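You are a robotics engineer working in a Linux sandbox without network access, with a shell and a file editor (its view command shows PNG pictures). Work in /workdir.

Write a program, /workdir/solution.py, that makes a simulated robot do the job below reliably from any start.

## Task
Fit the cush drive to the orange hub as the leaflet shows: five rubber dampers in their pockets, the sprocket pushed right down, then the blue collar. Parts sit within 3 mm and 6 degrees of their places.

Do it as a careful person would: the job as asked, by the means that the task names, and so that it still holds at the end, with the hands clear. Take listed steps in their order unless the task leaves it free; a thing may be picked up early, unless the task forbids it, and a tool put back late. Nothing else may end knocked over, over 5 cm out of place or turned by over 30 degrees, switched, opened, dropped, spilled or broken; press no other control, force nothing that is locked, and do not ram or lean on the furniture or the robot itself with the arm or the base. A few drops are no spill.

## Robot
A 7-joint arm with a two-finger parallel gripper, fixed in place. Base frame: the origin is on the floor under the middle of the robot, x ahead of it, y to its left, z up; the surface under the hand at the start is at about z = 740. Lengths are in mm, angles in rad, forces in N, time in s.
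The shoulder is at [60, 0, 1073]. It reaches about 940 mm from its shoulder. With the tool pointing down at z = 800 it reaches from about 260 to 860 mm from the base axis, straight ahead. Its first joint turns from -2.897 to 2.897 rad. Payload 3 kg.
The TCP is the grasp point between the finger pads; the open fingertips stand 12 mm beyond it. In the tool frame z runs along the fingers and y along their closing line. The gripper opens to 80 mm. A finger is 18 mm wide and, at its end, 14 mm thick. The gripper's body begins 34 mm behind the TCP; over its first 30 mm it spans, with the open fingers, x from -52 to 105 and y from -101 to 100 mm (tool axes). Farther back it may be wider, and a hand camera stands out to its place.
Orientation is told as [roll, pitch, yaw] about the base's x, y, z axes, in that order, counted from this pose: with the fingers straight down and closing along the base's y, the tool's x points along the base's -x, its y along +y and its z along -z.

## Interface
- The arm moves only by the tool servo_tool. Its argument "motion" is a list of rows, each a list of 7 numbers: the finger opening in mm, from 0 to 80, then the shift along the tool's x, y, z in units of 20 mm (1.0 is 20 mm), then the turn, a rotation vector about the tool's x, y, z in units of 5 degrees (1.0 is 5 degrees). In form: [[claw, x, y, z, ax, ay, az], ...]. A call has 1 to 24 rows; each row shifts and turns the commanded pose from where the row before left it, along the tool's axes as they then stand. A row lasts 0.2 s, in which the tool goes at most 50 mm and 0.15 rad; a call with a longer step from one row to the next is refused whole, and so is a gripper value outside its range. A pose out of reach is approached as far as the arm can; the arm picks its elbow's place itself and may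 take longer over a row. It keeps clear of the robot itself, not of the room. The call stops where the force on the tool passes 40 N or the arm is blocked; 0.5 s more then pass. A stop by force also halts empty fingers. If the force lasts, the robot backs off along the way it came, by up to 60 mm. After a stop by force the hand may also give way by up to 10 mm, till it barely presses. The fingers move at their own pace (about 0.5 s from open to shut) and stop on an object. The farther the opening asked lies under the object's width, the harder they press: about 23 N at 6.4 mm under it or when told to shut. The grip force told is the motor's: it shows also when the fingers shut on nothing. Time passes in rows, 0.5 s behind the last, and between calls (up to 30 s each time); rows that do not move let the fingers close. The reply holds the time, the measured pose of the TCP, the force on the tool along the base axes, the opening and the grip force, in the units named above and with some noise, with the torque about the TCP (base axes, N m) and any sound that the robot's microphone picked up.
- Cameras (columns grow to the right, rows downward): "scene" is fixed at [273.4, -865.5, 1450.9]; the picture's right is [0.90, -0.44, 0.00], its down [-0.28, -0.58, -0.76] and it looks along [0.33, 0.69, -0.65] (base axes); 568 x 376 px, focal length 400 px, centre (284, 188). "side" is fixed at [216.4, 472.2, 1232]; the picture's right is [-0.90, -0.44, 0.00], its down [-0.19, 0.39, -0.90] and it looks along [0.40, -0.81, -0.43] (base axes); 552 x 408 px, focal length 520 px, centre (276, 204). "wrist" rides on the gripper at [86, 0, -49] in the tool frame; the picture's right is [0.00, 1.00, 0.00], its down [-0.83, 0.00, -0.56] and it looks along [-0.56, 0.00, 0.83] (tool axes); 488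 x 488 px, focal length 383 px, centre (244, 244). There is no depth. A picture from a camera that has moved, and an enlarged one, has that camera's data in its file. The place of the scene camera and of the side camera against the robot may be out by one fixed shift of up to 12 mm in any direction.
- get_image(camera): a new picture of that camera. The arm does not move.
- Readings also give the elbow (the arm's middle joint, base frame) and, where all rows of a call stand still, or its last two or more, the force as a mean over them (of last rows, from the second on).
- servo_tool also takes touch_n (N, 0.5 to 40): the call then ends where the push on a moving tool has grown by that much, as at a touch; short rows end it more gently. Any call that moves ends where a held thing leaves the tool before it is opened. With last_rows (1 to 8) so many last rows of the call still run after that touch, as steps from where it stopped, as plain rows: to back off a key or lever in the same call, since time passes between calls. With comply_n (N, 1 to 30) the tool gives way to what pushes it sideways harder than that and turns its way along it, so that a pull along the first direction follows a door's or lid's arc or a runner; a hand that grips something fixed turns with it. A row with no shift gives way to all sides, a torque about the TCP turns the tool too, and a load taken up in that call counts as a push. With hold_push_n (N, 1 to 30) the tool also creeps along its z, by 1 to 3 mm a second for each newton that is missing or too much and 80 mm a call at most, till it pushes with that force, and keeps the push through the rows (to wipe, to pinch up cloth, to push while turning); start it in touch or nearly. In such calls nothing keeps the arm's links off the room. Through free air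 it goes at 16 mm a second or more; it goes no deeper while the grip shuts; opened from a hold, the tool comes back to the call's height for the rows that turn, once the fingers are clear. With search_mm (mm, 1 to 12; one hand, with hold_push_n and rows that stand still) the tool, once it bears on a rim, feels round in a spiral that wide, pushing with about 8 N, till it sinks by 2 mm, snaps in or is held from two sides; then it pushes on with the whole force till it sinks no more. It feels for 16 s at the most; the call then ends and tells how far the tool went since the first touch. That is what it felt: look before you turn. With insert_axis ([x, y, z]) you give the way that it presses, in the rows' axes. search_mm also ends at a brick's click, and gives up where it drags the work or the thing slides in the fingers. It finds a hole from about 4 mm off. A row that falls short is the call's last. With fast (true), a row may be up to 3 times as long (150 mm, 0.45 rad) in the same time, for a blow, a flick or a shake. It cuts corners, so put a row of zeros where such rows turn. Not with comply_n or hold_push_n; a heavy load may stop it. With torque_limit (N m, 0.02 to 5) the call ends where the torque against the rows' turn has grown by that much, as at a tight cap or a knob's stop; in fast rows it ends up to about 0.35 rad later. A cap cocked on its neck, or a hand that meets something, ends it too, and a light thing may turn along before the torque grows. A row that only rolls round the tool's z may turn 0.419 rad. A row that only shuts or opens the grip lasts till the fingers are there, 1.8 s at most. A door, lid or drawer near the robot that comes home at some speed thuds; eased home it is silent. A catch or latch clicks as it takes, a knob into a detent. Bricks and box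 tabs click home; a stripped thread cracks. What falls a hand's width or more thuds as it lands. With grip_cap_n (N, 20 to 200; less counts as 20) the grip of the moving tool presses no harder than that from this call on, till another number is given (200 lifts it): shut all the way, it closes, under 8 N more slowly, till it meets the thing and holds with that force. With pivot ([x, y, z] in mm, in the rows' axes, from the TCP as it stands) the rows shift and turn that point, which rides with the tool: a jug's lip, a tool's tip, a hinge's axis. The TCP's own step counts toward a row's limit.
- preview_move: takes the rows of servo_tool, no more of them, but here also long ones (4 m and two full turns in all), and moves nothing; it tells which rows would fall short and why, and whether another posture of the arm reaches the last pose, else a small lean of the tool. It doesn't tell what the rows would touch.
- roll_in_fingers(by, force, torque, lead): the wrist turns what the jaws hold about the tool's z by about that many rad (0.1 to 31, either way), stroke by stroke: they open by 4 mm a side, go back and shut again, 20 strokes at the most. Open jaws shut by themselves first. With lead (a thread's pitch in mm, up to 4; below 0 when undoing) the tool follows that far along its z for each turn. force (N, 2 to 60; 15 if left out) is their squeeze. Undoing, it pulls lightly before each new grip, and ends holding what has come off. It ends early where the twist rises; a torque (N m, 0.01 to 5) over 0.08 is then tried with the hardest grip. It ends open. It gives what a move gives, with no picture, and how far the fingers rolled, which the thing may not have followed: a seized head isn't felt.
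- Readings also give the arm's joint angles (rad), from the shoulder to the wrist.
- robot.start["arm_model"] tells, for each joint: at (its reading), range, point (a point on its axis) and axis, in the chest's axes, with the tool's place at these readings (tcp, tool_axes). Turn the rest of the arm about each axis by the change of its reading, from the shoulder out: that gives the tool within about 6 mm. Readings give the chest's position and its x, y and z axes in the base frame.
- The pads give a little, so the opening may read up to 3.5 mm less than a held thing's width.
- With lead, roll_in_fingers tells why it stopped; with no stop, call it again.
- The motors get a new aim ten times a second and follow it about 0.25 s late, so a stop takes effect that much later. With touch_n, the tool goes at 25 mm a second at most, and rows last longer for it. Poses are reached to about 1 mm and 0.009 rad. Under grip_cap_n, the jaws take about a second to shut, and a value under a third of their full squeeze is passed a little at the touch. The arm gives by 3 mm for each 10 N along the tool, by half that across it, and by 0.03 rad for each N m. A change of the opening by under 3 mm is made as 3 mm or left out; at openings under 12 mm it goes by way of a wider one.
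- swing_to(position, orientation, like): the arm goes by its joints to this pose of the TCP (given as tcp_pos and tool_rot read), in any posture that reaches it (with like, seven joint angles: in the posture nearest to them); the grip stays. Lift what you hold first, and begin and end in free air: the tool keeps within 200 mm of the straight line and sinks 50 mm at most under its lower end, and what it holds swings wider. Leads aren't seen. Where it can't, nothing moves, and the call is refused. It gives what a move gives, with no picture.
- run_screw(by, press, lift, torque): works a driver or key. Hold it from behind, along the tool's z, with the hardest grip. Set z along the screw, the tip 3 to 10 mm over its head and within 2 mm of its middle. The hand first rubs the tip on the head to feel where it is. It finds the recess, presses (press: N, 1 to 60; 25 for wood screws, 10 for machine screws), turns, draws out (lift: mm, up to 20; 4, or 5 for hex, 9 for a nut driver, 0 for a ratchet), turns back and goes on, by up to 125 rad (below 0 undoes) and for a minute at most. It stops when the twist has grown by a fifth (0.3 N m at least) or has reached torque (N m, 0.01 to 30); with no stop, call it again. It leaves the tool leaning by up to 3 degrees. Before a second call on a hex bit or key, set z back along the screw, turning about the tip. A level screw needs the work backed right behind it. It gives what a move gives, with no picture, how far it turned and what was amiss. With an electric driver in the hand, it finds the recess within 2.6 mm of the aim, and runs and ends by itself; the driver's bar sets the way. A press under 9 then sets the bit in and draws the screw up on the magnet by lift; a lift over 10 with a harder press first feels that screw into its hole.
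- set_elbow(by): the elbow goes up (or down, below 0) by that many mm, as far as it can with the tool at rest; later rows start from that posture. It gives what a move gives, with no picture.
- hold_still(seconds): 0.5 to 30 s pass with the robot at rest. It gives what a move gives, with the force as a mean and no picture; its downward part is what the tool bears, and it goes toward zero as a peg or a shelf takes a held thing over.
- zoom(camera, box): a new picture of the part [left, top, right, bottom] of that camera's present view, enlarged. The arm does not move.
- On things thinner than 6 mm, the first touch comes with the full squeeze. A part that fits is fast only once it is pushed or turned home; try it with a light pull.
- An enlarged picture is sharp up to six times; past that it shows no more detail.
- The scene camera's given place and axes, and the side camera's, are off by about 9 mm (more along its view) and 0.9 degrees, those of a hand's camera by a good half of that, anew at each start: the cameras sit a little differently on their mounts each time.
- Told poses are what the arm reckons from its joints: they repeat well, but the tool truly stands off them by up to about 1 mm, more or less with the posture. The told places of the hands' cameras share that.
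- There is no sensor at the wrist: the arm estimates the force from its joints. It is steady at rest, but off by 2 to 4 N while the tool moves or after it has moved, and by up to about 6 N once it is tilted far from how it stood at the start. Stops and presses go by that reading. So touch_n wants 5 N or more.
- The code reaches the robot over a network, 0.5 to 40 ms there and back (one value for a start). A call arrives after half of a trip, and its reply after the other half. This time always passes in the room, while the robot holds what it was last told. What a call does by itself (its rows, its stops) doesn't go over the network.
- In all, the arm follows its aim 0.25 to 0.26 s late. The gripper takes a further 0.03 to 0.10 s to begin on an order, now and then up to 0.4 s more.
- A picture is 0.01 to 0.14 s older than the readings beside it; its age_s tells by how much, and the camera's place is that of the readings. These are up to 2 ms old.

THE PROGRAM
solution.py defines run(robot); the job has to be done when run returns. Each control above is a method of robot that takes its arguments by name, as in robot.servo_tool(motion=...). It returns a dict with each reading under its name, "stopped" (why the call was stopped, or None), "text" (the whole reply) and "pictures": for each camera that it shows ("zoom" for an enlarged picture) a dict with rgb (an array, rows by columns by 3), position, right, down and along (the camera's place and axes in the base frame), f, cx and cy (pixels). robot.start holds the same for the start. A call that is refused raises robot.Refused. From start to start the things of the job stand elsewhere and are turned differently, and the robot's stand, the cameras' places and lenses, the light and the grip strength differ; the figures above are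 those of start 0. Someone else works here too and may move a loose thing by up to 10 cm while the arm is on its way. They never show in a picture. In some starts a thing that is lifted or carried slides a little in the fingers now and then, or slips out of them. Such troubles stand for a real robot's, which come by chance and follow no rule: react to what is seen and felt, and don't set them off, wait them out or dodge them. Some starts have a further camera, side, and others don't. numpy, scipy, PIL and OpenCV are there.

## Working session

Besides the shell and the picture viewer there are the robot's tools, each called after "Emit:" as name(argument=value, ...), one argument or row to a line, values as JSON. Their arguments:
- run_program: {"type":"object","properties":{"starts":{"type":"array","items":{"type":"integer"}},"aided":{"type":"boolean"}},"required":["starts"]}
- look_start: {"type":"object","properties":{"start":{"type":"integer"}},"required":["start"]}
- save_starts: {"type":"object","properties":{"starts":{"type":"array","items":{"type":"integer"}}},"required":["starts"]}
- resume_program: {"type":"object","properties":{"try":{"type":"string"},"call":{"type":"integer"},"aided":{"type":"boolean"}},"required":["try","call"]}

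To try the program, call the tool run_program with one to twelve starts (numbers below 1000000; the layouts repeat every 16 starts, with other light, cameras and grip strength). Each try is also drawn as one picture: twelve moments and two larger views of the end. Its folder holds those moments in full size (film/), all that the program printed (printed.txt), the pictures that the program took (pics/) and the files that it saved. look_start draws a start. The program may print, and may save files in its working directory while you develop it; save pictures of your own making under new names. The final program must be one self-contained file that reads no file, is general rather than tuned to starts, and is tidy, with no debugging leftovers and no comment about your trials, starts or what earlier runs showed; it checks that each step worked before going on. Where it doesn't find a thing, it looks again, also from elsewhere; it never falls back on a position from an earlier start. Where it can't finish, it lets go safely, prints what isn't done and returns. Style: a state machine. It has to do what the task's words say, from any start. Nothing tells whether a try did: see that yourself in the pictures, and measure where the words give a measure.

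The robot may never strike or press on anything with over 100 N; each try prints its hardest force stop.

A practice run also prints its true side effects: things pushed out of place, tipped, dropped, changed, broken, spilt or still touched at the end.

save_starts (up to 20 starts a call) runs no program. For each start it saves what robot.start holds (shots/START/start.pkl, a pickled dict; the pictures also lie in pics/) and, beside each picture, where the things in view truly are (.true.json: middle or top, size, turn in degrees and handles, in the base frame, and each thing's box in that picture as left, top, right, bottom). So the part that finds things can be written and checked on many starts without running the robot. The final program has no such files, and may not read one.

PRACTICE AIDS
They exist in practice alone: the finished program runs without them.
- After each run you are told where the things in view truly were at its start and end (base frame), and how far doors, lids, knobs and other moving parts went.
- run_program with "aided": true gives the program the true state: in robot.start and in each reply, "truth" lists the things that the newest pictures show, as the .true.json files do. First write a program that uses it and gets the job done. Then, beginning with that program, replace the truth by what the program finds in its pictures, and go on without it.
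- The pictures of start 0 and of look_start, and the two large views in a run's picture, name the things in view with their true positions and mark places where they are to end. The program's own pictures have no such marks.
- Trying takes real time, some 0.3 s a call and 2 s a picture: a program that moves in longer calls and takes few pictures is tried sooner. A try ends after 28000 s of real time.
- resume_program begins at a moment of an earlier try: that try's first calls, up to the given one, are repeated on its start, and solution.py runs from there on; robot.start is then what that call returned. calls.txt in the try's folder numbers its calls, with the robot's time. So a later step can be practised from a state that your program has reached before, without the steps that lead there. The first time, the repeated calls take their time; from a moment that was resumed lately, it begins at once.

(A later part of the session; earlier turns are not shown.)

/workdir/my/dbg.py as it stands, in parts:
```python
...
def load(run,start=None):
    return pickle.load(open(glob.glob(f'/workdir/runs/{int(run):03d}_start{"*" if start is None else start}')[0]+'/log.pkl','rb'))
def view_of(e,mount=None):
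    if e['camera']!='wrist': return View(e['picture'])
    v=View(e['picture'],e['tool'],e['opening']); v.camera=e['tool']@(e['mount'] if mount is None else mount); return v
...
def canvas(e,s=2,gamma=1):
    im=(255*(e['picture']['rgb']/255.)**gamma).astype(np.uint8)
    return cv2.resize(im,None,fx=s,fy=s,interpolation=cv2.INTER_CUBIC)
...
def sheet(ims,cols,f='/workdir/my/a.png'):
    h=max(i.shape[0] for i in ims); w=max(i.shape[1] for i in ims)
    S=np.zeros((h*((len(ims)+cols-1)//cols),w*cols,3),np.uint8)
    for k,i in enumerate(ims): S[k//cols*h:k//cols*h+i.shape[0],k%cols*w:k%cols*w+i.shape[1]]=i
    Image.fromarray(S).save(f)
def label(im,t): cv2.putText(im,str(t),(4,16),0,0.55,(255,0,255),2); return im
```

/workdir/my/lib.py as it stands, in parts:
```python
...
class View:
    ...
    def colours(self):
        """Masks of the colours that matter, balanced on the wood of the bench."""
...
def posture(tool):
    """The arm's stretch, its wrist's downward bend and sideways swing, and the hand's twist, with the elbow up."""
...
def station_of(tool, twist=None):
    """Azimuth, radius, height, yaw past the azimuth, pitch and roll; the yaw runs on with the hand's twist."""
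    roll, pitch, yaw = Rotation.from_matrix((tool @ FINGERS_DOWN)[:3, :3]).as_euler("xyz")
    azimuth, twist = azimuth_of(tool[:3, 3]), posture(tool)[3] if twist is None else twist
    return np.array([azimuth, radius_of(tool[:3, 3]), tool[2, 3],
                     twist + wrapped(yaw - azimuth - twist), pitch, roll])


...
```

Emit:
run_program(
  starts=[1,2,3,4],
  aided=true,
)

```text
start 1: the program ran to its end; ended at 792 s after 545 calls; force stops 0; side effects: none; picture: runs/014_start1/film.png
truly, at the start (base frame, mm): rubber damper middle [465.0, 305.0, 754.0], turned -150.0 degrees; rubber damper middle [658.0, 268.0, 754.0], turned 1.0 degrees; rubber damper middle [556.0, 402.0, 754.0], turned 123.0 degrees; rubber damper middle [797.0, 445.0, 754.0], turned 39.0 degrees; rubber damper middle [761.0, 226.0, 754.0], turned 59.0 degrees; sprocket flange middle [448.0, 59.0, 768.0], turned 137.0 degrees; axle collar middle [657.0, -237.0, 749.0], turned -155.0 degrees
truly, at the end (base frame, mm): rubber damper middle [575.0, 193.0, 818.0], turned 108.0 degrees; rubber damper middle [627.0, 177.0, 818.0], turned 35.0 degrees; rubber damper middle [628.0, 123.0, 818.0], turned -36.0 degrees; rubber damper middle [544.0, 151.0, 818.0], turned -180.0 degrees; rubber damper middle [576.0, 106.0, 818.0], turned -108.0 degrees; sprocket flange middle [412.0, -99.0, 768.0], turned 136.0 degrees; axle collar middle [657.0, -237.0, 749.0], turned -155.0 degrees; leaflet middle [922.0, 96.0, 873.0], turned -91.0 degrees
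Not fitted: 1 x sprocket, 1 x collar
after_drop@carry#39 damper z919 hub76; fallen#65 d 5v sup0.32 vis0.72 [580.1 254.4 755. ] y101.4 t103.9 | true [579.0, 254.0, 754.0] y112.0 t0; fallen#88 d 5v sup0.78 vis0.74 [579.2 254.1 753.2] y112.1 t0.5 | true [579.0, 254.0, 754.0] y112.0 t0; held#100 d sup0.61 d1mm 0deg; after_drop@carry#221 damper z916 hub72; held#238 d sup1.00 d28mm 180deg; carry->aside#238 damper; fallen#260 d 5v sup0.91 vis1.00 [474.2 405.3 758.3] y19.4 t90.0 | true [474.0, 405.0, 759.0] y-50.0 t90; after_drop@carry#340 damper z898 hub90; fallen#361 d 5v sup0.92 vis1.00 [597.7 298.8 757.9] y-71.6 t90.3 | true [598.0, 299.0, 759.0] y111.0 t90; after_drop@carry#417 sprocket z954 hub169; after_drop@carry#433 sprocket z958 hub1; give_up@choose#544 sprocket z1012 hub168
{'search': 41, 'examine': 4, 'set_aside': 6} real 343

start 2: the program ran to its end; ended at 798 s after 535 calls; force stops 0; side effects: none; picture: runs/014_start2/film.png
truly, at the start (base frame, mm): rubber damper middle [364.0, 442.0, 754.0], turned -32.0 degrees; rubber damper middle [475.0, 518.0, 754.0], turned -117.0 degrees; rubber damper middle [246.0, 549.0, 754.0], turned 81.0 degrees; rubber damper middle [384.0, 642.0, 754.0], turned 59.0 degrees; rubber damper middle [491.0, 650.0, 754.0], turned -167.0 degrees; sprocket flange middle [648.0, 234.0, 768.0], turned 35.0 degrees; axle collar middle [816.0, 128.0, 749.0], turned 97.0 degrees
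truly, at the end (base frame, mm): rubber damper middle [526.0, 384.0, 818.0], turned -135.0 degrees; rubber damper middle [566.0, 462.0, 818.0], turned 81.0 degrees; rubber damper middle [579.0, 376.0, 818.0], turned -63.0 degrees; rubber damper middle [604.0, 424.0, 818.0], turned 9.0 degrees; rubber damper middle [517.0, 438.0, 818.0], turned 153.0 degrees; sprocket flange middle [718.0, 207.0, 768.0], turned 6.0 degrees; axle collar middle [816.0, 128.0, 749.0], turned 97.0 degrees
Not fitted: 1 x sprocket, 1 x collar
missed#38 damper; after_drop@carry#175 damper z932 hub55; fallen#196 d 5v sup0.26 vis0.54 [587.1 456.6 837.1] y-114.2 t39.4 | true [590.0, 453.0, 841.0] y45.0 t144; fallen#227 d 5v sup0.13 vis1.00 [114.4 286.2 763.9] y-87.9 t88.0 | true [526.0, 384.0, 818.0] y-135.0 t0; fallen#246 d 5v sup0.33 vis0.17 [ 492.6 -215.5  870.8] y76.8 t49.1 | true [579.0, 376.0, 818.0] y-63.0 t0; fallen#265 d 5v sup0.29 vis0.36 [646.8 241.5 777.3] y-54.0 t83.4 | true [579.0, 376.0, 818.0] y-63.0 t0; fallen#288 d 3v sup0.24 vis1.00 [283.1 170.9 777.3] y44.2 t91.0 | true [526.0, 384.0, 818.0] y-135.0 t0; fallen#311 d 5v sup0.73 vis0.59 [590.9 452.9 840.9] y45.0 t36.5 | true [590.0, 453.0, 841.0] y45.0 t144; held#323 d sup0.95 d3mm 9deg; held#328 d sup0.90 d1mm 8deg; held#341 d sup1.00 d27mm 180deg; carry->aside#341 damper; fallen#363 d 5v sup0.92 vis1.00 [325.5 515.6 758.8] y1.4 t90.0 | true [325.0, 516.0, 759.
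{'search': 49, 'examine': 7, 'set_aside': 4} real 362

start 3: the program ran to its end; ended at 627 s after 455 calls; force stops 0; side effects: none; picture: runs/014_start3/film.png
truly, at the start (base frame, mm): rubber damper middle [497.0, -75.0, 754.0], turned 108.0 degrees; rubber damper middle [717.0, -144.0, 754.0], turned -165.0 degrees; rubber damper middle [519.0, 44.0, 754.0], turned 125.0 degrees; rubber damper middle [618.0, 95.0, 754.0], turned 14.0 degrees; rubber damper middle [710.0, 5.0, 754.0], turned 167.0 degrees; sprocket flange middle [440.0, -264.0, 768.0], turned -119.0 degrees; axle collar middle [662.0, -335.0, 749.0], turned -118.0 degrees
truly, at the end (base frame, mm): rubber damper middle [544.0, -200.0, 818.0], turned 179.0 degrees; rubber damper middle [627.0, -173.0, 818.0], turned 36.0 degrees; rubber damper middle [576.0, -244.0, 818.0], turned -109.0 degrees; rubber damper middle [627.0, -227.0, 818.0], turned -36.0 degrees; rubber damper middle [576.0, -156.0, 818.0], turned 108.0 degrees; sprocket flange middle [376.0, -328.0, 768.0], turned -37.0 degrees; axle collar middle [662.0, -335.0, 749.0], turned -118.0 degrees; leaflet middle [926.0, -142.0, 873.0], turned -74.0 degrees
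Not fitted: 1 x sprocket, 1 x collar
after_drop@carry#37 damper z923 hub52; fallen#58 d 5v sup0.38 vis0.88 [ 647.7 -162.6  841.8] y-31.6 t56.7 | true [645.0, -162.0, 838.0] y-29.0 t0; fallen#77 d 5v sup0.26 vis0.68 [ 642.3 -164.3  839.9] y137.0 t65.3 | true [645.0, -162.0, 838.0] y-29.0 t0; fallen#107 d 5v sup0.16 vis1.00 [ 189.8 -435.9  764.7] y-141.1 t53.9 | true [497.0, -75.0, 754.0] y108.0 t0; fallen#129 d 5v sup0.83 vis0.86 [ 645.3 -161.9  837.6] y-28.8 t0.3 | true [645.0, -162.0, 838.0] y-29.0 t0; after_drop@carry#223 damper z932 hub56; fallen#243 d 5v sup0.91 vis0.58 [ 555.4 -163.2  845.5] y-138.8 t0.3 | true [555.0, -163.0, 846.0] y-139.0 t0; held#296 d sup0.00 d0mm 0deg; after_drop@carry#341 sprocket z957 hub55; give_up@choose#454 sprocket z1002 hub127
{'search': 45, 'examine': 5, 'set_aside': 2} real 283

start 4: the program ran to its end; ended at 915 s after 903 calls; force stops 0; side effects: cush damper is still touched; picture: runs/014_start4/film.png
truly, at the start (base frame, mm): rubber damper middle [461.0, -99.0, 754.0], turned 88.0 degrees; rubber damper middle [692.0, -189.0, 754.0], turned 179.0 degrees; rubber damper middle [441.0, 34.0, 754.0], turned -45.0 degrees; rubber damper middle [541.0, 16.0, 754.0], turned 1.0 degrees; rubber damper middle [639.0, 36.0, 754.0], turned 103.0 degrees; sprocket flange middle [592.0, -389.0, 768.0], turned 113.0 degrees; axle collar middle [545.0, -550.0, 749.0], turned 95.0 degrees
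truly, at the end (base frame, mm): rubber damper middle [575.0, -157.0, 818.0], turned 108.0 degrees; rubber damper middle [544.0, -200.0, 818.0], turned 179.0 degrees; rubber damper middle [575.0, -244.0, 818.0], turned -108.0 degrees; rubber damper middle [627.0, -228.0, 818.0], turned -35.0 degrees; rubber damper middle [366.0, -476.0, 828.0], turned -141.0 degrees; sprocket flange middle [592.0, -389.0, 768.0], turned 113.0 degrees; axle collar middle [545.0, -550.0, 749.0], turned 95.0 degrees
^^^^^^^^^^^^^^^^^^^^^^^^^^^^^^^
  File "solution.py", line 1327, in travel
    if way is None or not self.arm.follow(way):
                          ~~~~~~~~~~~~~~~^^^^^
  File "solution.py", line 950, in follow
    self.reading = self.robot.servo_tool(motion=np.array(rows).tolist(), **options)
                   ~~~~~~~~~~~~~~~~~~~~~^^^^^^^^^^^^^^^^^^^^^^^^^^^^^^^^^^^^^^^^^^^
  File "solution.py", line 1686, in g
    r = f(**k); DEV["n"] += 1
           ~~~~~~~~~~~~^^
Refused: row 1 steps farther than a row can; nothing moved

after_drop@carry#91 damper z878 hub135; after_drop@carry#147 damper z886 hub93; fallen#168 d 5v sup0.94 vis0.96 [ 446.2 -197.1  758.5] y118.3 t90.3 | true [446.0, -197.0, 759.0] y-53.0 t90; missed#181 damper; held#244 d sup0.42 d4mm 11deg; held#250 d sup0.41 d6mm 2deg; after_drop@carry#265 damper z928 hub389; held#283 d sup0.86 d28mm 180deg; carry->aside#283 damper; fallen#309 d 5v sup0.94 vis1.00 [ 347.2 -503.1  758.9] y-10.0 t90.1 | true [347.0, -503.0, 759.0] y-143.0 t90; missed#321 damper; fallen#343 d 5v sup0.93 vis1.00 [ 347.1 -503.   758.9] y22.9 t90.2 | true [347.0, -503.0, 759.0] y-143.0 t90; missed#361 damper; fallen#383 d 5v sup0.93 vis1.00 [ 347.2 -503.   758.9] y-145.1 t89.9 | true [347.0, -503.0, 759.0] y-143.0 t90; held#393 d sup0.75 d2mm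 11deg; back_off@set_aside#394 damper z802 hub352; carry->aside#395 damper; back_off@set_aside#396 damper z808 hub351; carry->aside#397 d
{'search': 6, 'examine': 5, 'set_aside': 10} real 505
```

```bash
cd /workdir/my; cat > t1.py <<'E'
from dbg import *
ims=[]
for s,n0 in ((1,433),(2,None),(3,341)):
    L=load(14,s)
    es=[e for e in L if e['state']=='search' and len(e['fitted'])==5]
    best=sorted(es,key=lambda e:-view_of(e).colours['gold'].sum())[:2]
    for e in best: ims.append(label(canvas(e,1),(s,e['n'])))
    print([t for t in best[0]['truth'] if 'spro' in t['name']])
sheet(ims,3)
E
python3 t1.py; grep -h "FORCED\|after_drop@.*sprocket" ../runs/014_start[123]/log.txt
```

```text
[{'name': 'sprocket flange', 'centre': [471.0, 45.0, 768.0], 'size': [146.0, 146.0, 56.0], 'yaw': 155.0, 'tilt': 0, 'foot_top_z': [740.0, 796.0]}]
[{'name': 'sprocket flange', 'centre': [718.0, 207.0, 768.0], 'size': [146.0, 146.0, 56.0], 'yaw': 6.0, 'tilt': 180, 'foot_top_z': [740.0, 796.0]}]
[{'name': 'sprocket flange', 'centre': [376.0, -328.0, 768.0], 'size': [146.0, 146.0, 56.0], 'yaw': -37.0, 'tilt': 180, 'foot_top_z': [740.0, 796.0]}]
   FORCED DROP row 6 of 9
   FORCED DROP row 2 of 8
   FORCED DROP row 6 of 11
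   FORCED DROP row 2 of 10
!! after_drop@carry#417 sprocket z954 hub169
   FORCED DROP row 9 of 11
!! after_drop@carry#433 sprocket z958 hub1
   FORCED DROP row 7 of 8
   FORCED DROP row 9 of 11
!! after_drop@carry#421 sprocket z960 hub0
   FORCED DROP row 10 of 13
   FORCED DROP row 11 of 13
   FORCED DROP row 6 of 10
!! after_drop@carry#341 sprocket z957 hub55
```

View /workdir/my/a.png

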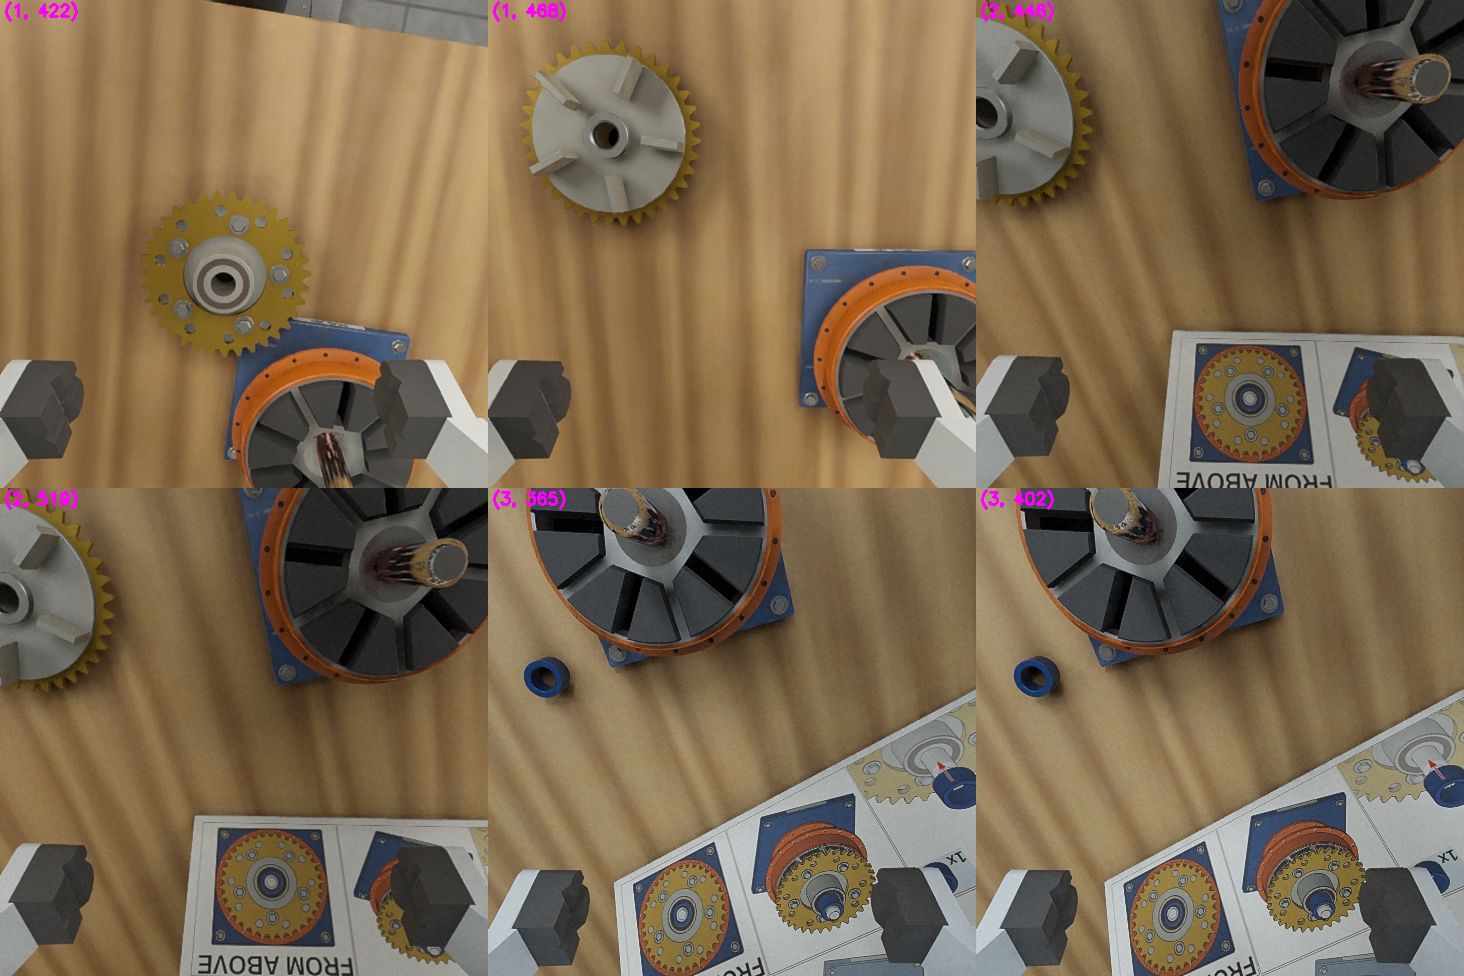

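```bash
cd /workdir; sed -n '/after_drop@carry#147/,/back_off@set_aside#398/p' runs/014_start4/log.txt | grep -v "hub refit\|ends\|share" | cut -c1-215 | head -120
```

```text
!! after_drop@carry#147 damper z886 hub93
[search] #149 t213 j3=-1.72 j5=-0.37 j6=0.66 j7=0.70 o80.0
[examine] #153 t217 j3=-2.02 j5=-0.22 j6=1.41 j7=0.18 o80.0
!! fallen#168 d 5v sup0.94 vis0.96 [ 446.2 -197.1  758.5] y118.3 t90.3 | true [446.0, -197.0, 759.0] y-53.0 t90
   plan damper [ 692.8 -189.3  753.4] y179.6 t0.0 sup1.00 grip 0 aside r654 yaw0.29 lean-25 roll-0 eff0.0 cpu1.5
[approach] #168 t237 j3=-2.30 j5=-0.31 j6=0.78 j7=-3.04 o80.0
   plan damper [ 692.3 -189.3  753.6] y179.4 t0.0 | true [692.0, -189.0, 754.0] y179.0 t0 sup0.92 grip 0 aside r653 yaw0.28 lean-25 roll-0 eff0.0 cpu1.4
[grasp] #173 t253 j3=-2.77 j5=-0.39 j6=1.43 j7=-0.07 o80.0
      #176 t258 9rows {'touch_n': 8} -> [685.0, -189.5, 769.3] F[-0.1, 0.5, 3.3] o80.0 g0  
!! missed#181 damper
[search] #181 t263 j3=-2.33 j5=-0.74 j6=1.56 j7=0.09 o80.0
   hub [ 590.  -200.   823.7] y72.0 t0.0 mount [ 0.6  2.3 -6.8  2.3 -5.2 -7.9] leaflet [ 806.  -176.   739.7] y-3.8 t0.0
      damper [ 446.2 -197.1  758.5] y118.3 t90.3 from inf sup0.00
      damper [ 737.1 -277.6  753.9] y176.5 t0.0 from 374 sup0.99
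      sprocket [ 591.8 -389.2  767.3] y59.5 t0.1 from 290 sup0.98
      collar [ 545.8 -550.6  748.3] y0.0 t0.0 from 583 sup0.89
   plan damper [ 737.1 -277.6  753.9] y176.5 t0.0 sup0.99 grip 0 aside r724 yaw3.47 lean-5 roll0 eff0.0 cpu1.1
[approach] #185 t267 j3=-2.73 j5=-0.22 j6=1.67 j7=0.12 o80.0
   plan damper [ 737.  -278.3  753.8] y176.7 t0.0 | true [737.0, -278.0, 754.0] y177.0 t0 sup0.97 grip 0 aside r724 yaw3.48 lean-5 roll0 eff0.0 cpu1.3
[grasp] #190 t279 j3=-2.85 j5=-0.26 j6=0.75 j7=-3.34 o80.0
      #193 t285 9rows {'touch_n': 8} -> [728.2, -277.1, 768.4] F[-0.5, -0.7, 0.7] o80.0 g0  
   held sup0.89 vis0.86 [ 736.7 -277.9  793.9] y176.5 t0.7 | true [737.0, -278.0, 795.0] y176.0 t0 d [-0.2 -0.8  0.2  0.1 -0.6  0.2]
[set_aside] #197 t289 j3=-2.43 j5=-0.77 j6=0.85 j7=-3.09 o67.0
   held sup1.00 vis0.86 [ 368.6 -559.   782. ] y96.6 t0.3 | true [368.0, -559.0, 783.0] y97.0 t0 d [-0.1  0.   0.1 -0.  -0.2  0. ]
      #202 t299 9rows {'touch_n': 6} -> [367.6, -549.6, 768.2] F[0.3, 0.0, 2.7] o67.0 g25 touch 
   plan damper [ 368.7 -558.5  753.7] y96.7 t0.0 sup0.00 grip 0 direct r630 yaw-0.39 lean5 roll-0 eff0.2 cpu0.1
[approach] #204 t301 j3=-2.45 j5=-0.81 j6=0.68 j7=-2.22 o80.0
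   plan damper [ 368.6 -558.7  753.6] y96.6 t0.0 | true [368.0, -559.0, 754.0] y97.0 t0 sup1.00 grip 0 direct r630 yaw-0.39 lean5 roll0 eff0.2 cpu0.3
[grasp] #208 t309 j3=-2.85 j5=-0.34 j6=0.57 j7=0.64 o80.0
      #211 t313 9rows {'touch_n': 8} -> [367.8, -550.7, 769.8] F[0.2, 0.3, 1.6] o80.0 g0  
   held sup1.00 vis0.85 [ 368.9 -558.   793.1] y96.4 t0.5 | true [369.0, -558.0, 794.0] y96.0 t0 d [-0.4 -0.1  0.3 -0.3 -0.4  0.2]
[carry] #215 t317 j3=-2.47 j5=-0.82 j6=0.67 j7=0.92 o67.3
   held sup0.99 vis0.74 [ 543.6 -200.4  917.4] y179.9 t0.1 | true [543.0, -201.0, 918.0] y180.0 t0 d [ 0.2  0.  -0.1 -0.   0.2 -0.1]
[insert] #219 t324 j3=-2.25 j5=-0.13 j6=0.60 j7=-0.32 o67.0
      #222 t328 7rows {'touch_n': 8} -> [535.6, -200.3, 844.5] F[-0.7, -1.4, 1.5] o67.0 g25  
[press] #224 t330 j3=-2.45 j5=-0.40 j6=0.45 j7=-0.13 o80.0
      #227 t334 8rows {'touch_n': 7} -> [537.9, -199.8, 845.5] F[-2.7, 1.7, 3.4] o13.6 g0 touch 
      #228 t337 12rows {'hold_push_n': 20} -> [537.9, -200.0, 844.7] F[-5.7, 2.8, 19.6] o13.3 g0  
[inspect] #231 t341 j3=-2.15 j5=-0.05 j6=0.48 j7=-0.39 o80.0
   plan damper [ 446.2 -197.1  758.5] y118.3 t90.3 sup0.00 grip 0 aside r437 yaw-1.55 lean-45 roll-0 eff0.0 cpu1.1
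[approach] #233 t342 j3=-2.15 j5=-0.05 j6=0.48 j7=-0.38 o80.0
   plan damper [ 446.2 -197.1  758.5] y118.3 t90.3 | true [446.0, -197.0, 759.0] y-53.0 t90 sup0.00 grip 0 aside r437 yaw-1.55 lean-45 roll-0 eff0.0 cpu1.4
[grasp] #237 t350 j3=-2.57 j5=0.80 j6=0.81 j7=0.62 o80.0
      #240 t356 9rows {'touch_n': 8} -> [442.1, -211.6, 755.9] F[-3.1, 0.1, 0.0] o80.0 g0  
   held sup0.42 vis0.85 [ 448.2 -199.2  799.2] y-122.8 t85.7 | true [448.0, -197.0, 800.0] y-10.0 t90 d [-2.4 -2.4 -0.9  7.  -4.7 -6.3]
!! held#244 d sup0.42 d4mm 11deg
[set_aside] #244 t360 j3=-2.51 j5=0.73 j6=0.72 j7=0.63 o68.8
   held sup0.41 vis0.83 [ 345.6 -515.8  788.2] y111.9 t8.3 | true [346.0, -511.0, 787.0] y113.0 t17 d [ 3.6  0.4 -4.7  0.7 -0.3 -1.7]
!! held#250 d sup0.41 d6mm 2deg
      #251 t378 9rows {'touch_n': 6} -> [342.6, -505.4, 776.9] F[-0.9, 1.1, 4.0] o68.8 g24 touch 
   plan damper [ 344.4 -509.8  753.7] y111.2 t0.0 sup0.00 grip 0 direct r575 yaw-0.14 lean5 roll0 eff1.6 cpu0.2
[approach] #253 t380 j3=-2.44 j5=-0.41 j6=1.56 j7=-2.75 o79.7
   plan damper [ 350.4 -512.   753.4] y113.1 t0.0 | true [350.0, -512.0, 754.0] y113.0 t0 sup0.98 grip 0 direct r580 yaw-0.11 lean5 roll0 eff1.4 cpu0.3
[grasp] #257 t388 j3=-2.68 j5=-0.46 j6=0.49 j7=0.46 o79.7
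      #260 t392 9rows {'touch_n': 8} -> [346.3, -504.4, 768.0] F[-2.0, 0.3, 1.2] o79.7 g0  
   held sup1.00 vis0.83 [ 351.1 -511.6  793.4] y113.1 t0.3 | true [351.0, -511.0, 794.0] y113.0 t0 d [-0.2 -0.4 -0.  -0.1 -0.2  0. ]
[carry] #264 t396 j3=-2.44 j5=-0.83 j6=0.56 j7=0.68 o67.0
   FORCED DROP row 2 of 22
      #265 t399 9rows {} -> [347.4, -503.6, 927.9] F[0.0, 0.5, 0.5] o0.0 g19  ['heard: thud']
[after_drop] #265 t399 j3=-2.18 j5=-0.55 j6=0.72 j7=0.49 o0.0
!! after_drop@carry#265 damper z928 hub389
[search] #267 t401 j3=-2.04 j5=-0.41 j6=0.83 j7=0.39 o80.0
   hub [ 590.  -200.   823.7] y72.0 t0.0 mount [ 0.6  2.3 -6.8  2.3 -5.2 -7.9] leaflet [ 806.  -176.   739.7] y-3.8 t0.0
      damper [ 376.5 -569.6  753.5] y-70.5 t0.0 from 369 sup0.94
      sprocket [ 591.8 -389.2  767.3] y59.5 t0.1 from 290 sup0.98
      collar [ 545.8 -550.6  748.3] y0.0 t0.0 from 583 sup0.89
   plan damper [ 376.5 -569.6  753.5] y-70.5 t0.0 sup0.94 grip 0 direct r661 yaw2.98 lean20 roll-0 eff0.0 cpu0.3
[approach] #271 t405 j3=-2.44 j5=-0.24 j6=1.51 j7=0.17 o80.0
   plan damper [ 375.8 -569.8  753.7] y-70.3 t0.0 | true [376.0, -570.0, 754.0] y-70.0 t180 sup0.81 grip 0 direct r661 yaw2.98 lean20 roll0 eff0.0 cpu0.6
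[grasp] #276 t415 j3=-2.75 j5=-0.25 j6=1.31 j7=-2.86 o80.0
      #279 t419 9rows {'touch_n': 8} -> [378.6, -579.0, 768.7] F[-1.7, 0.4, 4.0] o80.0 g0  
   held sup0.86 vis0.83 [ 376.2 -569.1  792.8] y-70.3 t179.8 | true [376.0, -569.0, 793.0] y-70.0 t180 d [  -9.4    0.4  -26.2 -169.4    0.5   60.9]
!! held#283 d sup0.86 d28mm 180deg
[carry] #283 t423 j3=-2.42 j5=-0.57 j6=1.33 j7=-2.70 o67.0
!! carry->aside#283 damper
[set_aside] #283 t423 j3=-2.42 j5=-0.57 j6=1.33 j7=-2.70 o67.0
   held sup1.00 vis0.83 [ 352.7 -499.4  791.3] y33.2 t107.3 | true [352.0, -500.0, 791.0] y33.0 t107 d [ 0.1  0.  -0.  -0.  -0.1  0.1]
      #289 t439 9rows {'touch_n': 6} -> [342.9, -506.2, 775.3] F[-2.9, -0.5, -0.2] o67.0 g25 touch 
[examine] #291 t441 j3=-2.45 j5=0.46 j6=0.96 j7=0.90 o80.0
!! fallen#309 d 5v sup0.94 vis1.00 [ 347.2 -503.1  758.9] y-10.0 t90.1 | true [347.0, -503.0, 759.0] y-143.0 t90
   plan damper [ 347.2 -503.1  758.9] y-10.0 t90.1 sup0.00 grip 0 aside r579 yaw-1.52 lean15 roll-0 eff0.2 cpu1.1
[approach] #309 t463 j3=-2.62 j5=-0.36 j6=1.02 j7=-3.05 o80.0
   plan damper [ 347.2 -503.1  758.9] y-10.0 t90.1 | true [347.0, -503.0, 759.0] y-143.0 t90 sup0.00 grip 0 aside r579 yaw-1.52 lean15 roll-0 eff0.2 cpu1.2
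[grasp] #313 t481 j3=-2.81 j5=-0.66 j6=0.71 j7=2.06 o80.0
      #316 t486 11rows {'touch_n': 8} -> [357.4, -498.2, 798.8] F[-0.5, 0.2, 1.3] o80.0 g0  
!! missed#321 damper
[search] #321 t490 j3=-2.81 j5=-0.67 j6=0.71 j7=2.07 o80.0
[examine] #325 t497 j3=-2.48 j5=-0.23 j6=1.50 j7=0.17 o80.0
!! fallen#343 d 5v sup0.93 vis1.00 [ 347.1 -503.   758.9] y22.9 t90.2 | true [347.0, -503.0, 759.0] y-143.0 t90
   plan damper [ 347.1 -503.   758.9] y22.9 t90.2 sup0.00 grip 0 aside r578 yaw4.76 lean35 roll-0 eff3.6 cpu1.0
[approach] #343 t520 j3=-2.57 j5=-0.41 j6=1.02 j7=-3.03 o80.0
   plan damper [ 347.1 -503.   758.9] y22.9 t90.2 | true [347.0, -503.0, 759.0] y-143.0 t90 sup0.00 grip 0 aside r578 yaw4.76 lean35 roll-0 eff3.6 cpu1.0
[approach] #347 t539 j3=-2.86 j5=-0.67 j6=0.72 j7=2.08 o80.0
   plan damper [ 347.1 -503.   758.9] y22.9 t90.2 | true [347.0, -503.0, 759.0] y-143.0 t90 sup0.00 grip 0 aside r578 yaw4.76 lean35 roll-0 eff3.6 cpu1.3
[approach] #350 t541 j3=-2.85 j5=-0.67 j6=0.75 j7=2.07 o80.0
   plan damper [ 347.1 -503.   758.9] y22.9 t90.2 | true [347.0, -503.0, 759.0] y-143.0 t90 sup0.00 grip 0 aside r578 yaw4.76 lean35 roll-0 eff3.6 cpu1.3
[grasp] #353 t545 j3=-2.86 j5=-0.68 j6=0.74 j7=2.08 o80.0
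      #356 t548 18rows {'touch_n': 8} -> [356.5, -499.5, 838.7] F[-0.5, -0.6, 1.5] o80.0 g0  
!! missed#361 damper
[search] #361 t552 j3=-2.86 j5=-0.71 j6=0.79 j7=2.07 o80.0
[examine] #365 t559 j3=-2.46 j5=-0.23 j6=1.50 j7=0.16 o80.0
!! fallen#383 d 5v sup0.93 vis1.00 [ 347.2 -503.   758.9] y-145.1 t89.9 | true [347.0, -503.0, 759.0] y-143.0 t90
   plan damper [ 347.2 -503.   758.9] y-145.1 t89.9 sup0.00 grip 0 aside r578 yaw4.62 lean34 roll14 eff1.4 cpu1.3
[approach] #383 t582 j3=-2.66 j5=-0.34 j6=1.00 j7=-3.07 o80.0
   plan damper [ 347.2 -503.   758.9] y-145.1 t89.9 | true [347.0, -503.0, 759.0] y-143.0 t90 sup0.00 grip 0 aside r578 yaw4.62 lean34 roll14 eff1.4 cpu0.7
[grasp] #386 t597 j3=-2.34 j5=-1.40 j6=1.10 j7=-3.51 o80.0
      #389 t602 9rows {'touch_n': 8} -> [358.7, -495.3, 769.8] F[2.3, 1.5, 2.5] o80.0 g0  
   held sup0.75 vis0.88 [ 362.1 -485.2  790.6] y41.7 t92.5 | true [362.0, -485.0, 791.0] y115.0 t90 d [-1.1 -1.5  0.   9.4 -2.7 -6. ]
!! held#393 d sup0.75 d2mm 11deg
[set_aside] #393 t606 j3=-2.39 j5=-1.47 j6=1.08 j7=-3.50 o65.7
[back_off] #394 t608 j3=-1.90 j5=-1.58 j6=1.29 j7=-3.64 o65.7
!! back_off@set_aside#394 damper z802 hub352
[carry] #395 t608 j3=-1.88 j5=-1.59 j6=1.32 j7=-3.64 o65.7
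!! carry->aside#395 damper
[set_aside] #395 t608 j3=-1.88 j5=-1.59 j6=1.32 j7=-3.64 o65.7
[back_off] #396 t610 j3=-1.84 j5=-1.62 j6=1.33 j7=-3.64 o65.7
!! back_off@set_aside#396 damper z808 hub351
[carry] #397 t610 j3=-1.84 j5=-1.59 j6=1.32 j7=-3.65 o65.7
!! carry->aside#397 damper
[set_aside] #397 t610 j3=-1.84 j5=-1.59 j6=1.32 j7=-3.65 o65.7
```

```bash
cd /workdir; grep "^\[" runs/014_start4/log.txt | head -42 | cut -c1-70 | paste - - ; for d in runs/01[34]_*; do echo $d $(grep -o "j3=[-0-9.]*" $d/log.txt | cut -c4- | sort -g | sed -n '1p;$p' | tr '\n' ' '); done; head -c 1500 runs/014_start4/calls.txt
```

```text
[find_hub] #0 t0 j3=0.02 j5=0.01 j6=1.12 j7=0.20 o80.0	[survey] #5 t3 j3=-0.22 j5=-0.10 j6=1.20 j7=0.09 o80.0
[calibrate] #11 t10 j3=-0.04 j5=-0.02 j6=1.17 j7=0.01 o80.0	[approach] #26 t31 j3=0.04 j5=-0.05 j6=0.68 j7=-2.94 o80.0
[grasp] #29 t39 j3=0.22 j5=-0.10 j6=0.71 j7=-3.04 o80.0	[carry] #36 t47 j3=0.22 j5=-0.14 j6=0.64 j7=-3.03 o67.0
[insert] #39 t52 j3=0.05 j5=0.02 j6=1.07 j7=-2.92 o67.0	[press] #44 t58 j3=0.03 j5=0.04 j6=0.93 j7=-2.94 o80.0
[inspect] #51 t69 j3=0.04 j5=0.02 j6=1.08 j7=-2.91 o79.7	[approach] #53 t70 j3=0.04 j5=0.02 j6=1.08 j7=-2.91 o79.7
[grasp] #56 t74 j3=0.24 j5=0.29 j6=0.60 j7=-2.58 o79.7	[carry] #63 t84 j3=0.25 j5=0.28 j6=0.52 j7=-2.59 o67.0
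[insert] #66 t88 j3=-0.05 j5=0.35 j6=0.86 j7=-2.01 o67.0	[press] #71 t94 j3=-0.02 j5=0.40 j6=0.73 j7=-2.07 o80.0
[inspect] #78 t105 j3=-0.07 j5=0.26 j6=0.84 j7=-1.92 o80.0	[approach] #80 t106 j3=-0.07 j5=0.26 j6=0.84 j7=-1.93 o80.0
[grasp] #83 t113 j3=-0.45 j5=0.22 j6=0.57 j7=1.31 o80.0	[carry] #90 t121 j3=-0.41 j5=0.26 j6=0.52 j7=1.29 o67.0
[after_drop] #91 t125 j3=-0.52 j5=0.16 j6=0.58 j7=1.10 o0.0	[approach] #93 t127 j3=-0.57 j5=0.05 j6=0.71 j7=1.17 o79.4
[grasp] #96 t130 j3=-0.64 j5=-0.02 j6=0.33 j7=1.44 o79.4	[carry] #103 t139 j3=-0.57 j5=0.20 j6=0.24 j7=1.29 o67.0
[insert] #106 t142 j3=-0.64 j5=0.05 j6=0.66 j7=0.95 o67.0	[press] #111 t148 j3=-0.54 j5=0.21 j6=0.50 j7=0.85 o80.0
[inspect] #118 t159 j3=-0.73 j5=-0.08 j6=0.59 j7=1.08 o79.7	[approach] #120 t160 j3=-0.73 j5=-0.08 j6=0.59 j7=1.08 o79.7
[approach] #126 t176 j3=-1.77 j5=-0.98 j6=1.38 j7=-1.98 o79.7	[examine] #130 t180 j3=-1.77 j5=-0.98 j6=1.38 j7=-1.98 o79.7
[search] #130 t180 j3=-1.77 j5=-0.98 j6=1.38 j7=-1.98 o79.7	[approach] #135 t192 j3=-2.41 j5=-0.17 j6=1.43 j7=0.13 o79.7
[grasp] #139 t198 j3=-2.64 j5=-0.57 j6=0.60 j7=1.68 o79.7	[carry] #146 t206 j3=-2.45 j5=-0.84 j6=0.65 j7=1.85 o67.0
[after_drop] #147 t211 j3=-2.08 j5=-0.64 j6=0.57 j7=0.89 o0.0	[search] #149 t213 j3=-1.72 j5=-0.37 j6=0.66 j7=0.70 o80.0
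[examine] #153 t217 j3=-2.02 j5=-0.22 j6=1.41 j7=0.18 o80.0	[approach] #168 t237 j3=-2.30 j5=-0.31 j6=0.78 j7=-3.04 o80.0
[grasp] #173 t253 j3=-2.77 j5=-0.39 j6=1.43 j7=-0.07 o80.0	[search] #181 t263 j3=-2.33 j5=-0.74 j6=1.56 j7=0.09 o80.0
[approach] #185 t267 j3=-2.73 j5=-0.22 j6=1.67 j7=0.12 o80.0	[grasp] #190 t279 j3=-2.85 j5=-0.26 j6=0.75 j7=-3.34 o80.0
[set_aside] #197 t289 j3=-2.43 j5=-0.77 j6=0.85 j7=-3.09 o67.0	[approach] #204 t301 j3=-2.45 j5=-0.81 j6=0.68 j7=-2.22 o80.0
runs/013_start10 -0.85 0.59
runs/013_start11 -0.62 0.70
runs/013_start12 -0.55 0.49
runs/013_start13 -0.62 1.03
runs/013_start14 -0.61 0.61
runs/013_start15 -0.34 0.71
runs/013_start8 -0.42 0.83
runs/014_start1 -0.71 0.79
runs/014_start2 -0.95 0.94
runs/014_start3 -1.15 0.43
runs/014_start4 -2.86 0.25
1 0.1 s get_image
2 0.1 s get_image
3 2.3 s servo_tool
4 3.3 s hold_still
5 3.3 s get_image
6 5.4 s servo_tool
7 6.4 s hold_still
8 6.4 s get_image
9 9.2 s servo_tool
10 10.2 s hold_still
11 10.2 s get_image
12 13.0 s servo_tool
13 14.0 s hold_still
14 14.1 s get_image
15 16.9 s servo_tool
16 18.0 s hold_still
17 18.0 s get_image
18 21.3 s servo_tool
19 22.3 s hold_still
20 22.3 s get_image
21 25.8 s servo_tool
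22 26.8 s hold_still
23 26.9 s get_image
24 30.1 s servo_tool
25 31.2 s hold_still
26 31.2 s get_image
27 37.7 s servo_tool
28 38.8 s hold_still
29 38.8 s get_image
30 39.9 s servo_tool
31 41.1 s servo_tool
32 43.4 s servo_tool
33 44.9 s servo_tool
34 46.2 s servo_tool
35 47.3 s hold_still
36 47.3 s get_image
37 50.9 s servo_tool
38 51.9 s hold_still
39 51.9 s get_image
40 52.8 s servo_tool
41 54.3 s servo_tool
42 56.7 s servo_tool
43 57.4 s servo_tool
44 58.4 s servo_tool
45 59.5 s servo_tool
46 60.2 s servo_tool
47 62.2 s servo_tool
48 65.2 s servo_tool
49 66.5 s servo_tool
50 67.4 s servo_tool
51 68.8 s servo_tool
52 69.8 s hold_still
53 69.8 s get_image
54 73.3 s servo_tool
55 74.4 s hold_still
56 74.4 s get_image
57 76.4 s servo_tool
58 77.4 s servo_tool
59 79.7 s servo_tool
60 81.2 s servo_tool
61 82.5 s servo_tool
62 83.6 s hold_still
63 83.6 s get_image
64 87.0 s servo_tool
65 88.0 s hold_still
66 88.1 s get_image
67 89.1 s servo_tool
68 90.6 s servo_tool
69 92.6 s servo_tool
70 93.5 s servo_tool
71 94.5 s servo_tool
72 95.6 s servo_tool
73 96.5 s servo_tool
74
```

```bash
cd /workdir; sed -n '/#118 t159/,/#147 t211/p' runs/014_start4/log.txt | cut -c1-215; cd my; cat > t1.py <<'E'
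from dbg import *
L=load(14,4)
for e in L:
    if 115<e['n']<140: print(e['n'],e['state'],station_of(e['tool']),np.array(posture(e['tool'])))
st=pickle.load(open('/workdir/shots/4/start.pkl','rb')); print(st['arm_model'],st['joint angles'],st['elbow'])
E
python3 t1.py
```

```text
[inspect] #118 t159 j3=-0.73 j5=-0.08 j6=0.59 j7=1.08 o79.7
   share 0.76
   plan damper [ 48.3 236.7 753.6] y56.5 t0.0 sup0.62 grip 0 aside r245 yaw2.53 lean35 roll0 eff0.0 cpu1.5
[approach] #120 t160 j3=-0.73 j5=-0.08 j6=0.59 j7=1.08 o79.7
   plan damper [ 48.3 236.7 753.6] y56.5 t0.0 | true [624.0, -47.0, 754.0] y104.0 t0 sup0.62 grip 0 aside r245 yaw2.53 lean35 roll0 eff0.0 cpu1.8
[approach] #126 t176 j3=-1.77 j5=-0.98 j6=1.38 j7=-1.98 o79.7
   plan damper [ 48.3 236.7 753.6] y56.5 t0.0 | true [624.0, -47.0, 754.0] y104.0 t0 sup0.62 grip 0 aside r245 yaw2.53 lean35 roll0 eff0.0 cpu1.0
[examine] #130 t180 j3=-1.77 j5=-0.98 j6=1.38 j7=-1.98 o79.7
[search] #130 t180 j3=-1.77 j5=-0.98 j6=1.38 j7=-1.98 o79.7
   hub [ 590.  -200.   823.7] y72.0 t0.0 mount [ 0.6  2.3 -6.8  2.3 -5.2 -7.9] leaflet [ 806.  -176.   739.7] y-3.8 t0.0
      damper [ 692.6 -189.3  753.6] y179.4 t0.0 from 294 sup0.98
      damper [624.2 -46.6 753.7] y104.3 t0.0 from 370 sup0.96
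      sprocket [ 591.8 -389.2  767.3] y59.5 t0.1 from 290 sup0.98
      collar [ 545.8 -550.6  748.3] y0.0 t0.0 from 583 sup0.89
   plan damper [624.2 -46.6 753.7] y104.3 t0.0 sup0.96 grip 0 direct r563 yaw-1.25 lean5 roll-0 eff0.6 cpu0.3
[approach] #135 t192 j3=-2.41 j5=-0.17 j6=1.43 j7=0.13 o79.7
   plan damper [624.3 -46.4 753.7] y104.4 t0.0 | true [624.0, -47.0, 754.0] y104.0 t0 sup0.99 grip 0 direct r563 yaw-1.25 lean5 roll-0 eff0.6 cpu0.5
[grasp] #139 t198 j3=-2.64 j5=-0.57 j6=0.60 j7=1.68 o79.7
      #142 t203 9rows {'touch_n': 8} -> [622.4, -38.2, 768.9] F[-1.2, -0.8, 1.6] o79.7 g0  
   held sup0.84 vis0.74 [624.1 -46.6 792.8] y104.4 t0.5 | true [624.0, -47.0, 794.0] y104.0 t0 d [-0.5  0.2  0.3 -0.2 -0.5 -0. ]
[carry] #146 t206 j3=-2.45 j5=-0.84 j6=0.65 j7=1.85 o67.0
   FORCED DROP row 8 of 18
[after_drop] #147 t211 j3=-2.08 j5=-0.64 j6=0.57 j7=0.89 o0.0
120 inspect [ -0.28 535.48 934.4   -0.97  -0.18  -0.01] [434.07   0.6    0.19  -1.22]
126 approach [  1.51 280.59 825.4    2.62  -0.6   -0.  ] [316.3    0.91   0.15   2.98]
130 approach [  1.51 279.46 825.5    2.62  -0.6   -0.  ] [315.15   0.91   0.15   2.98]
135 search [  -0.3   524.   1006.1     0.01    0.4     0.  ] [546.46   1.42   0.     0.01]
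139 approach [ -0.07 563.46 838.    -1.25  -0.09  -0.  ] [472.21   0.52   0.13  -1.41]
{'at': [0.18099, -0.46408, 0.02234, 2.48832, 0.01134, 1.11736, 0.19618], 'range': [[-2.86234, 2.86234], [-1.72788, 1.72788], [-2.86234, 2.86234], [0.10472, 3.03687], [-2.86234, 2.86234], [-0.57596, 3.12414], [-3.64774, 2.07694]], 'point': [[60.0, 0.0, 0.0], [60.0, 0.0, 0.0], [-79.1, -25.4, 282.6], [-6.9, -10.4, 319.5], [366.9, 64.8, 225.4], [366.9, 64.8, 225.4], [453.3, 82.0, 118.4]], 'axis': [[0.0, 0.0, 1.0], [-0.1799, 0.9837, 0.0], [-0.4403, -0.0805, 0.8942], [-0.1996, 0.9798, -0.01], [0.8817, 0.1751, -0.4381], [-0.1947, 0.9809, 0.0003], [0.0, 0.0003, -1.0]], 'slides': [False, False, False, False, False, False, False], 'tcp': [453.3, 82.0, 18.4], 'tool_axes': [[-1.0, 0.0003, 0.0], [0.0003, 1.0, 0.0003], [0.0, 0.0003, -1.0]]} [0.182, -0.464, 0.023, 2.489, 0.012, 1.117, 0.195] [-6.9, -9.8, 1392.0]
```

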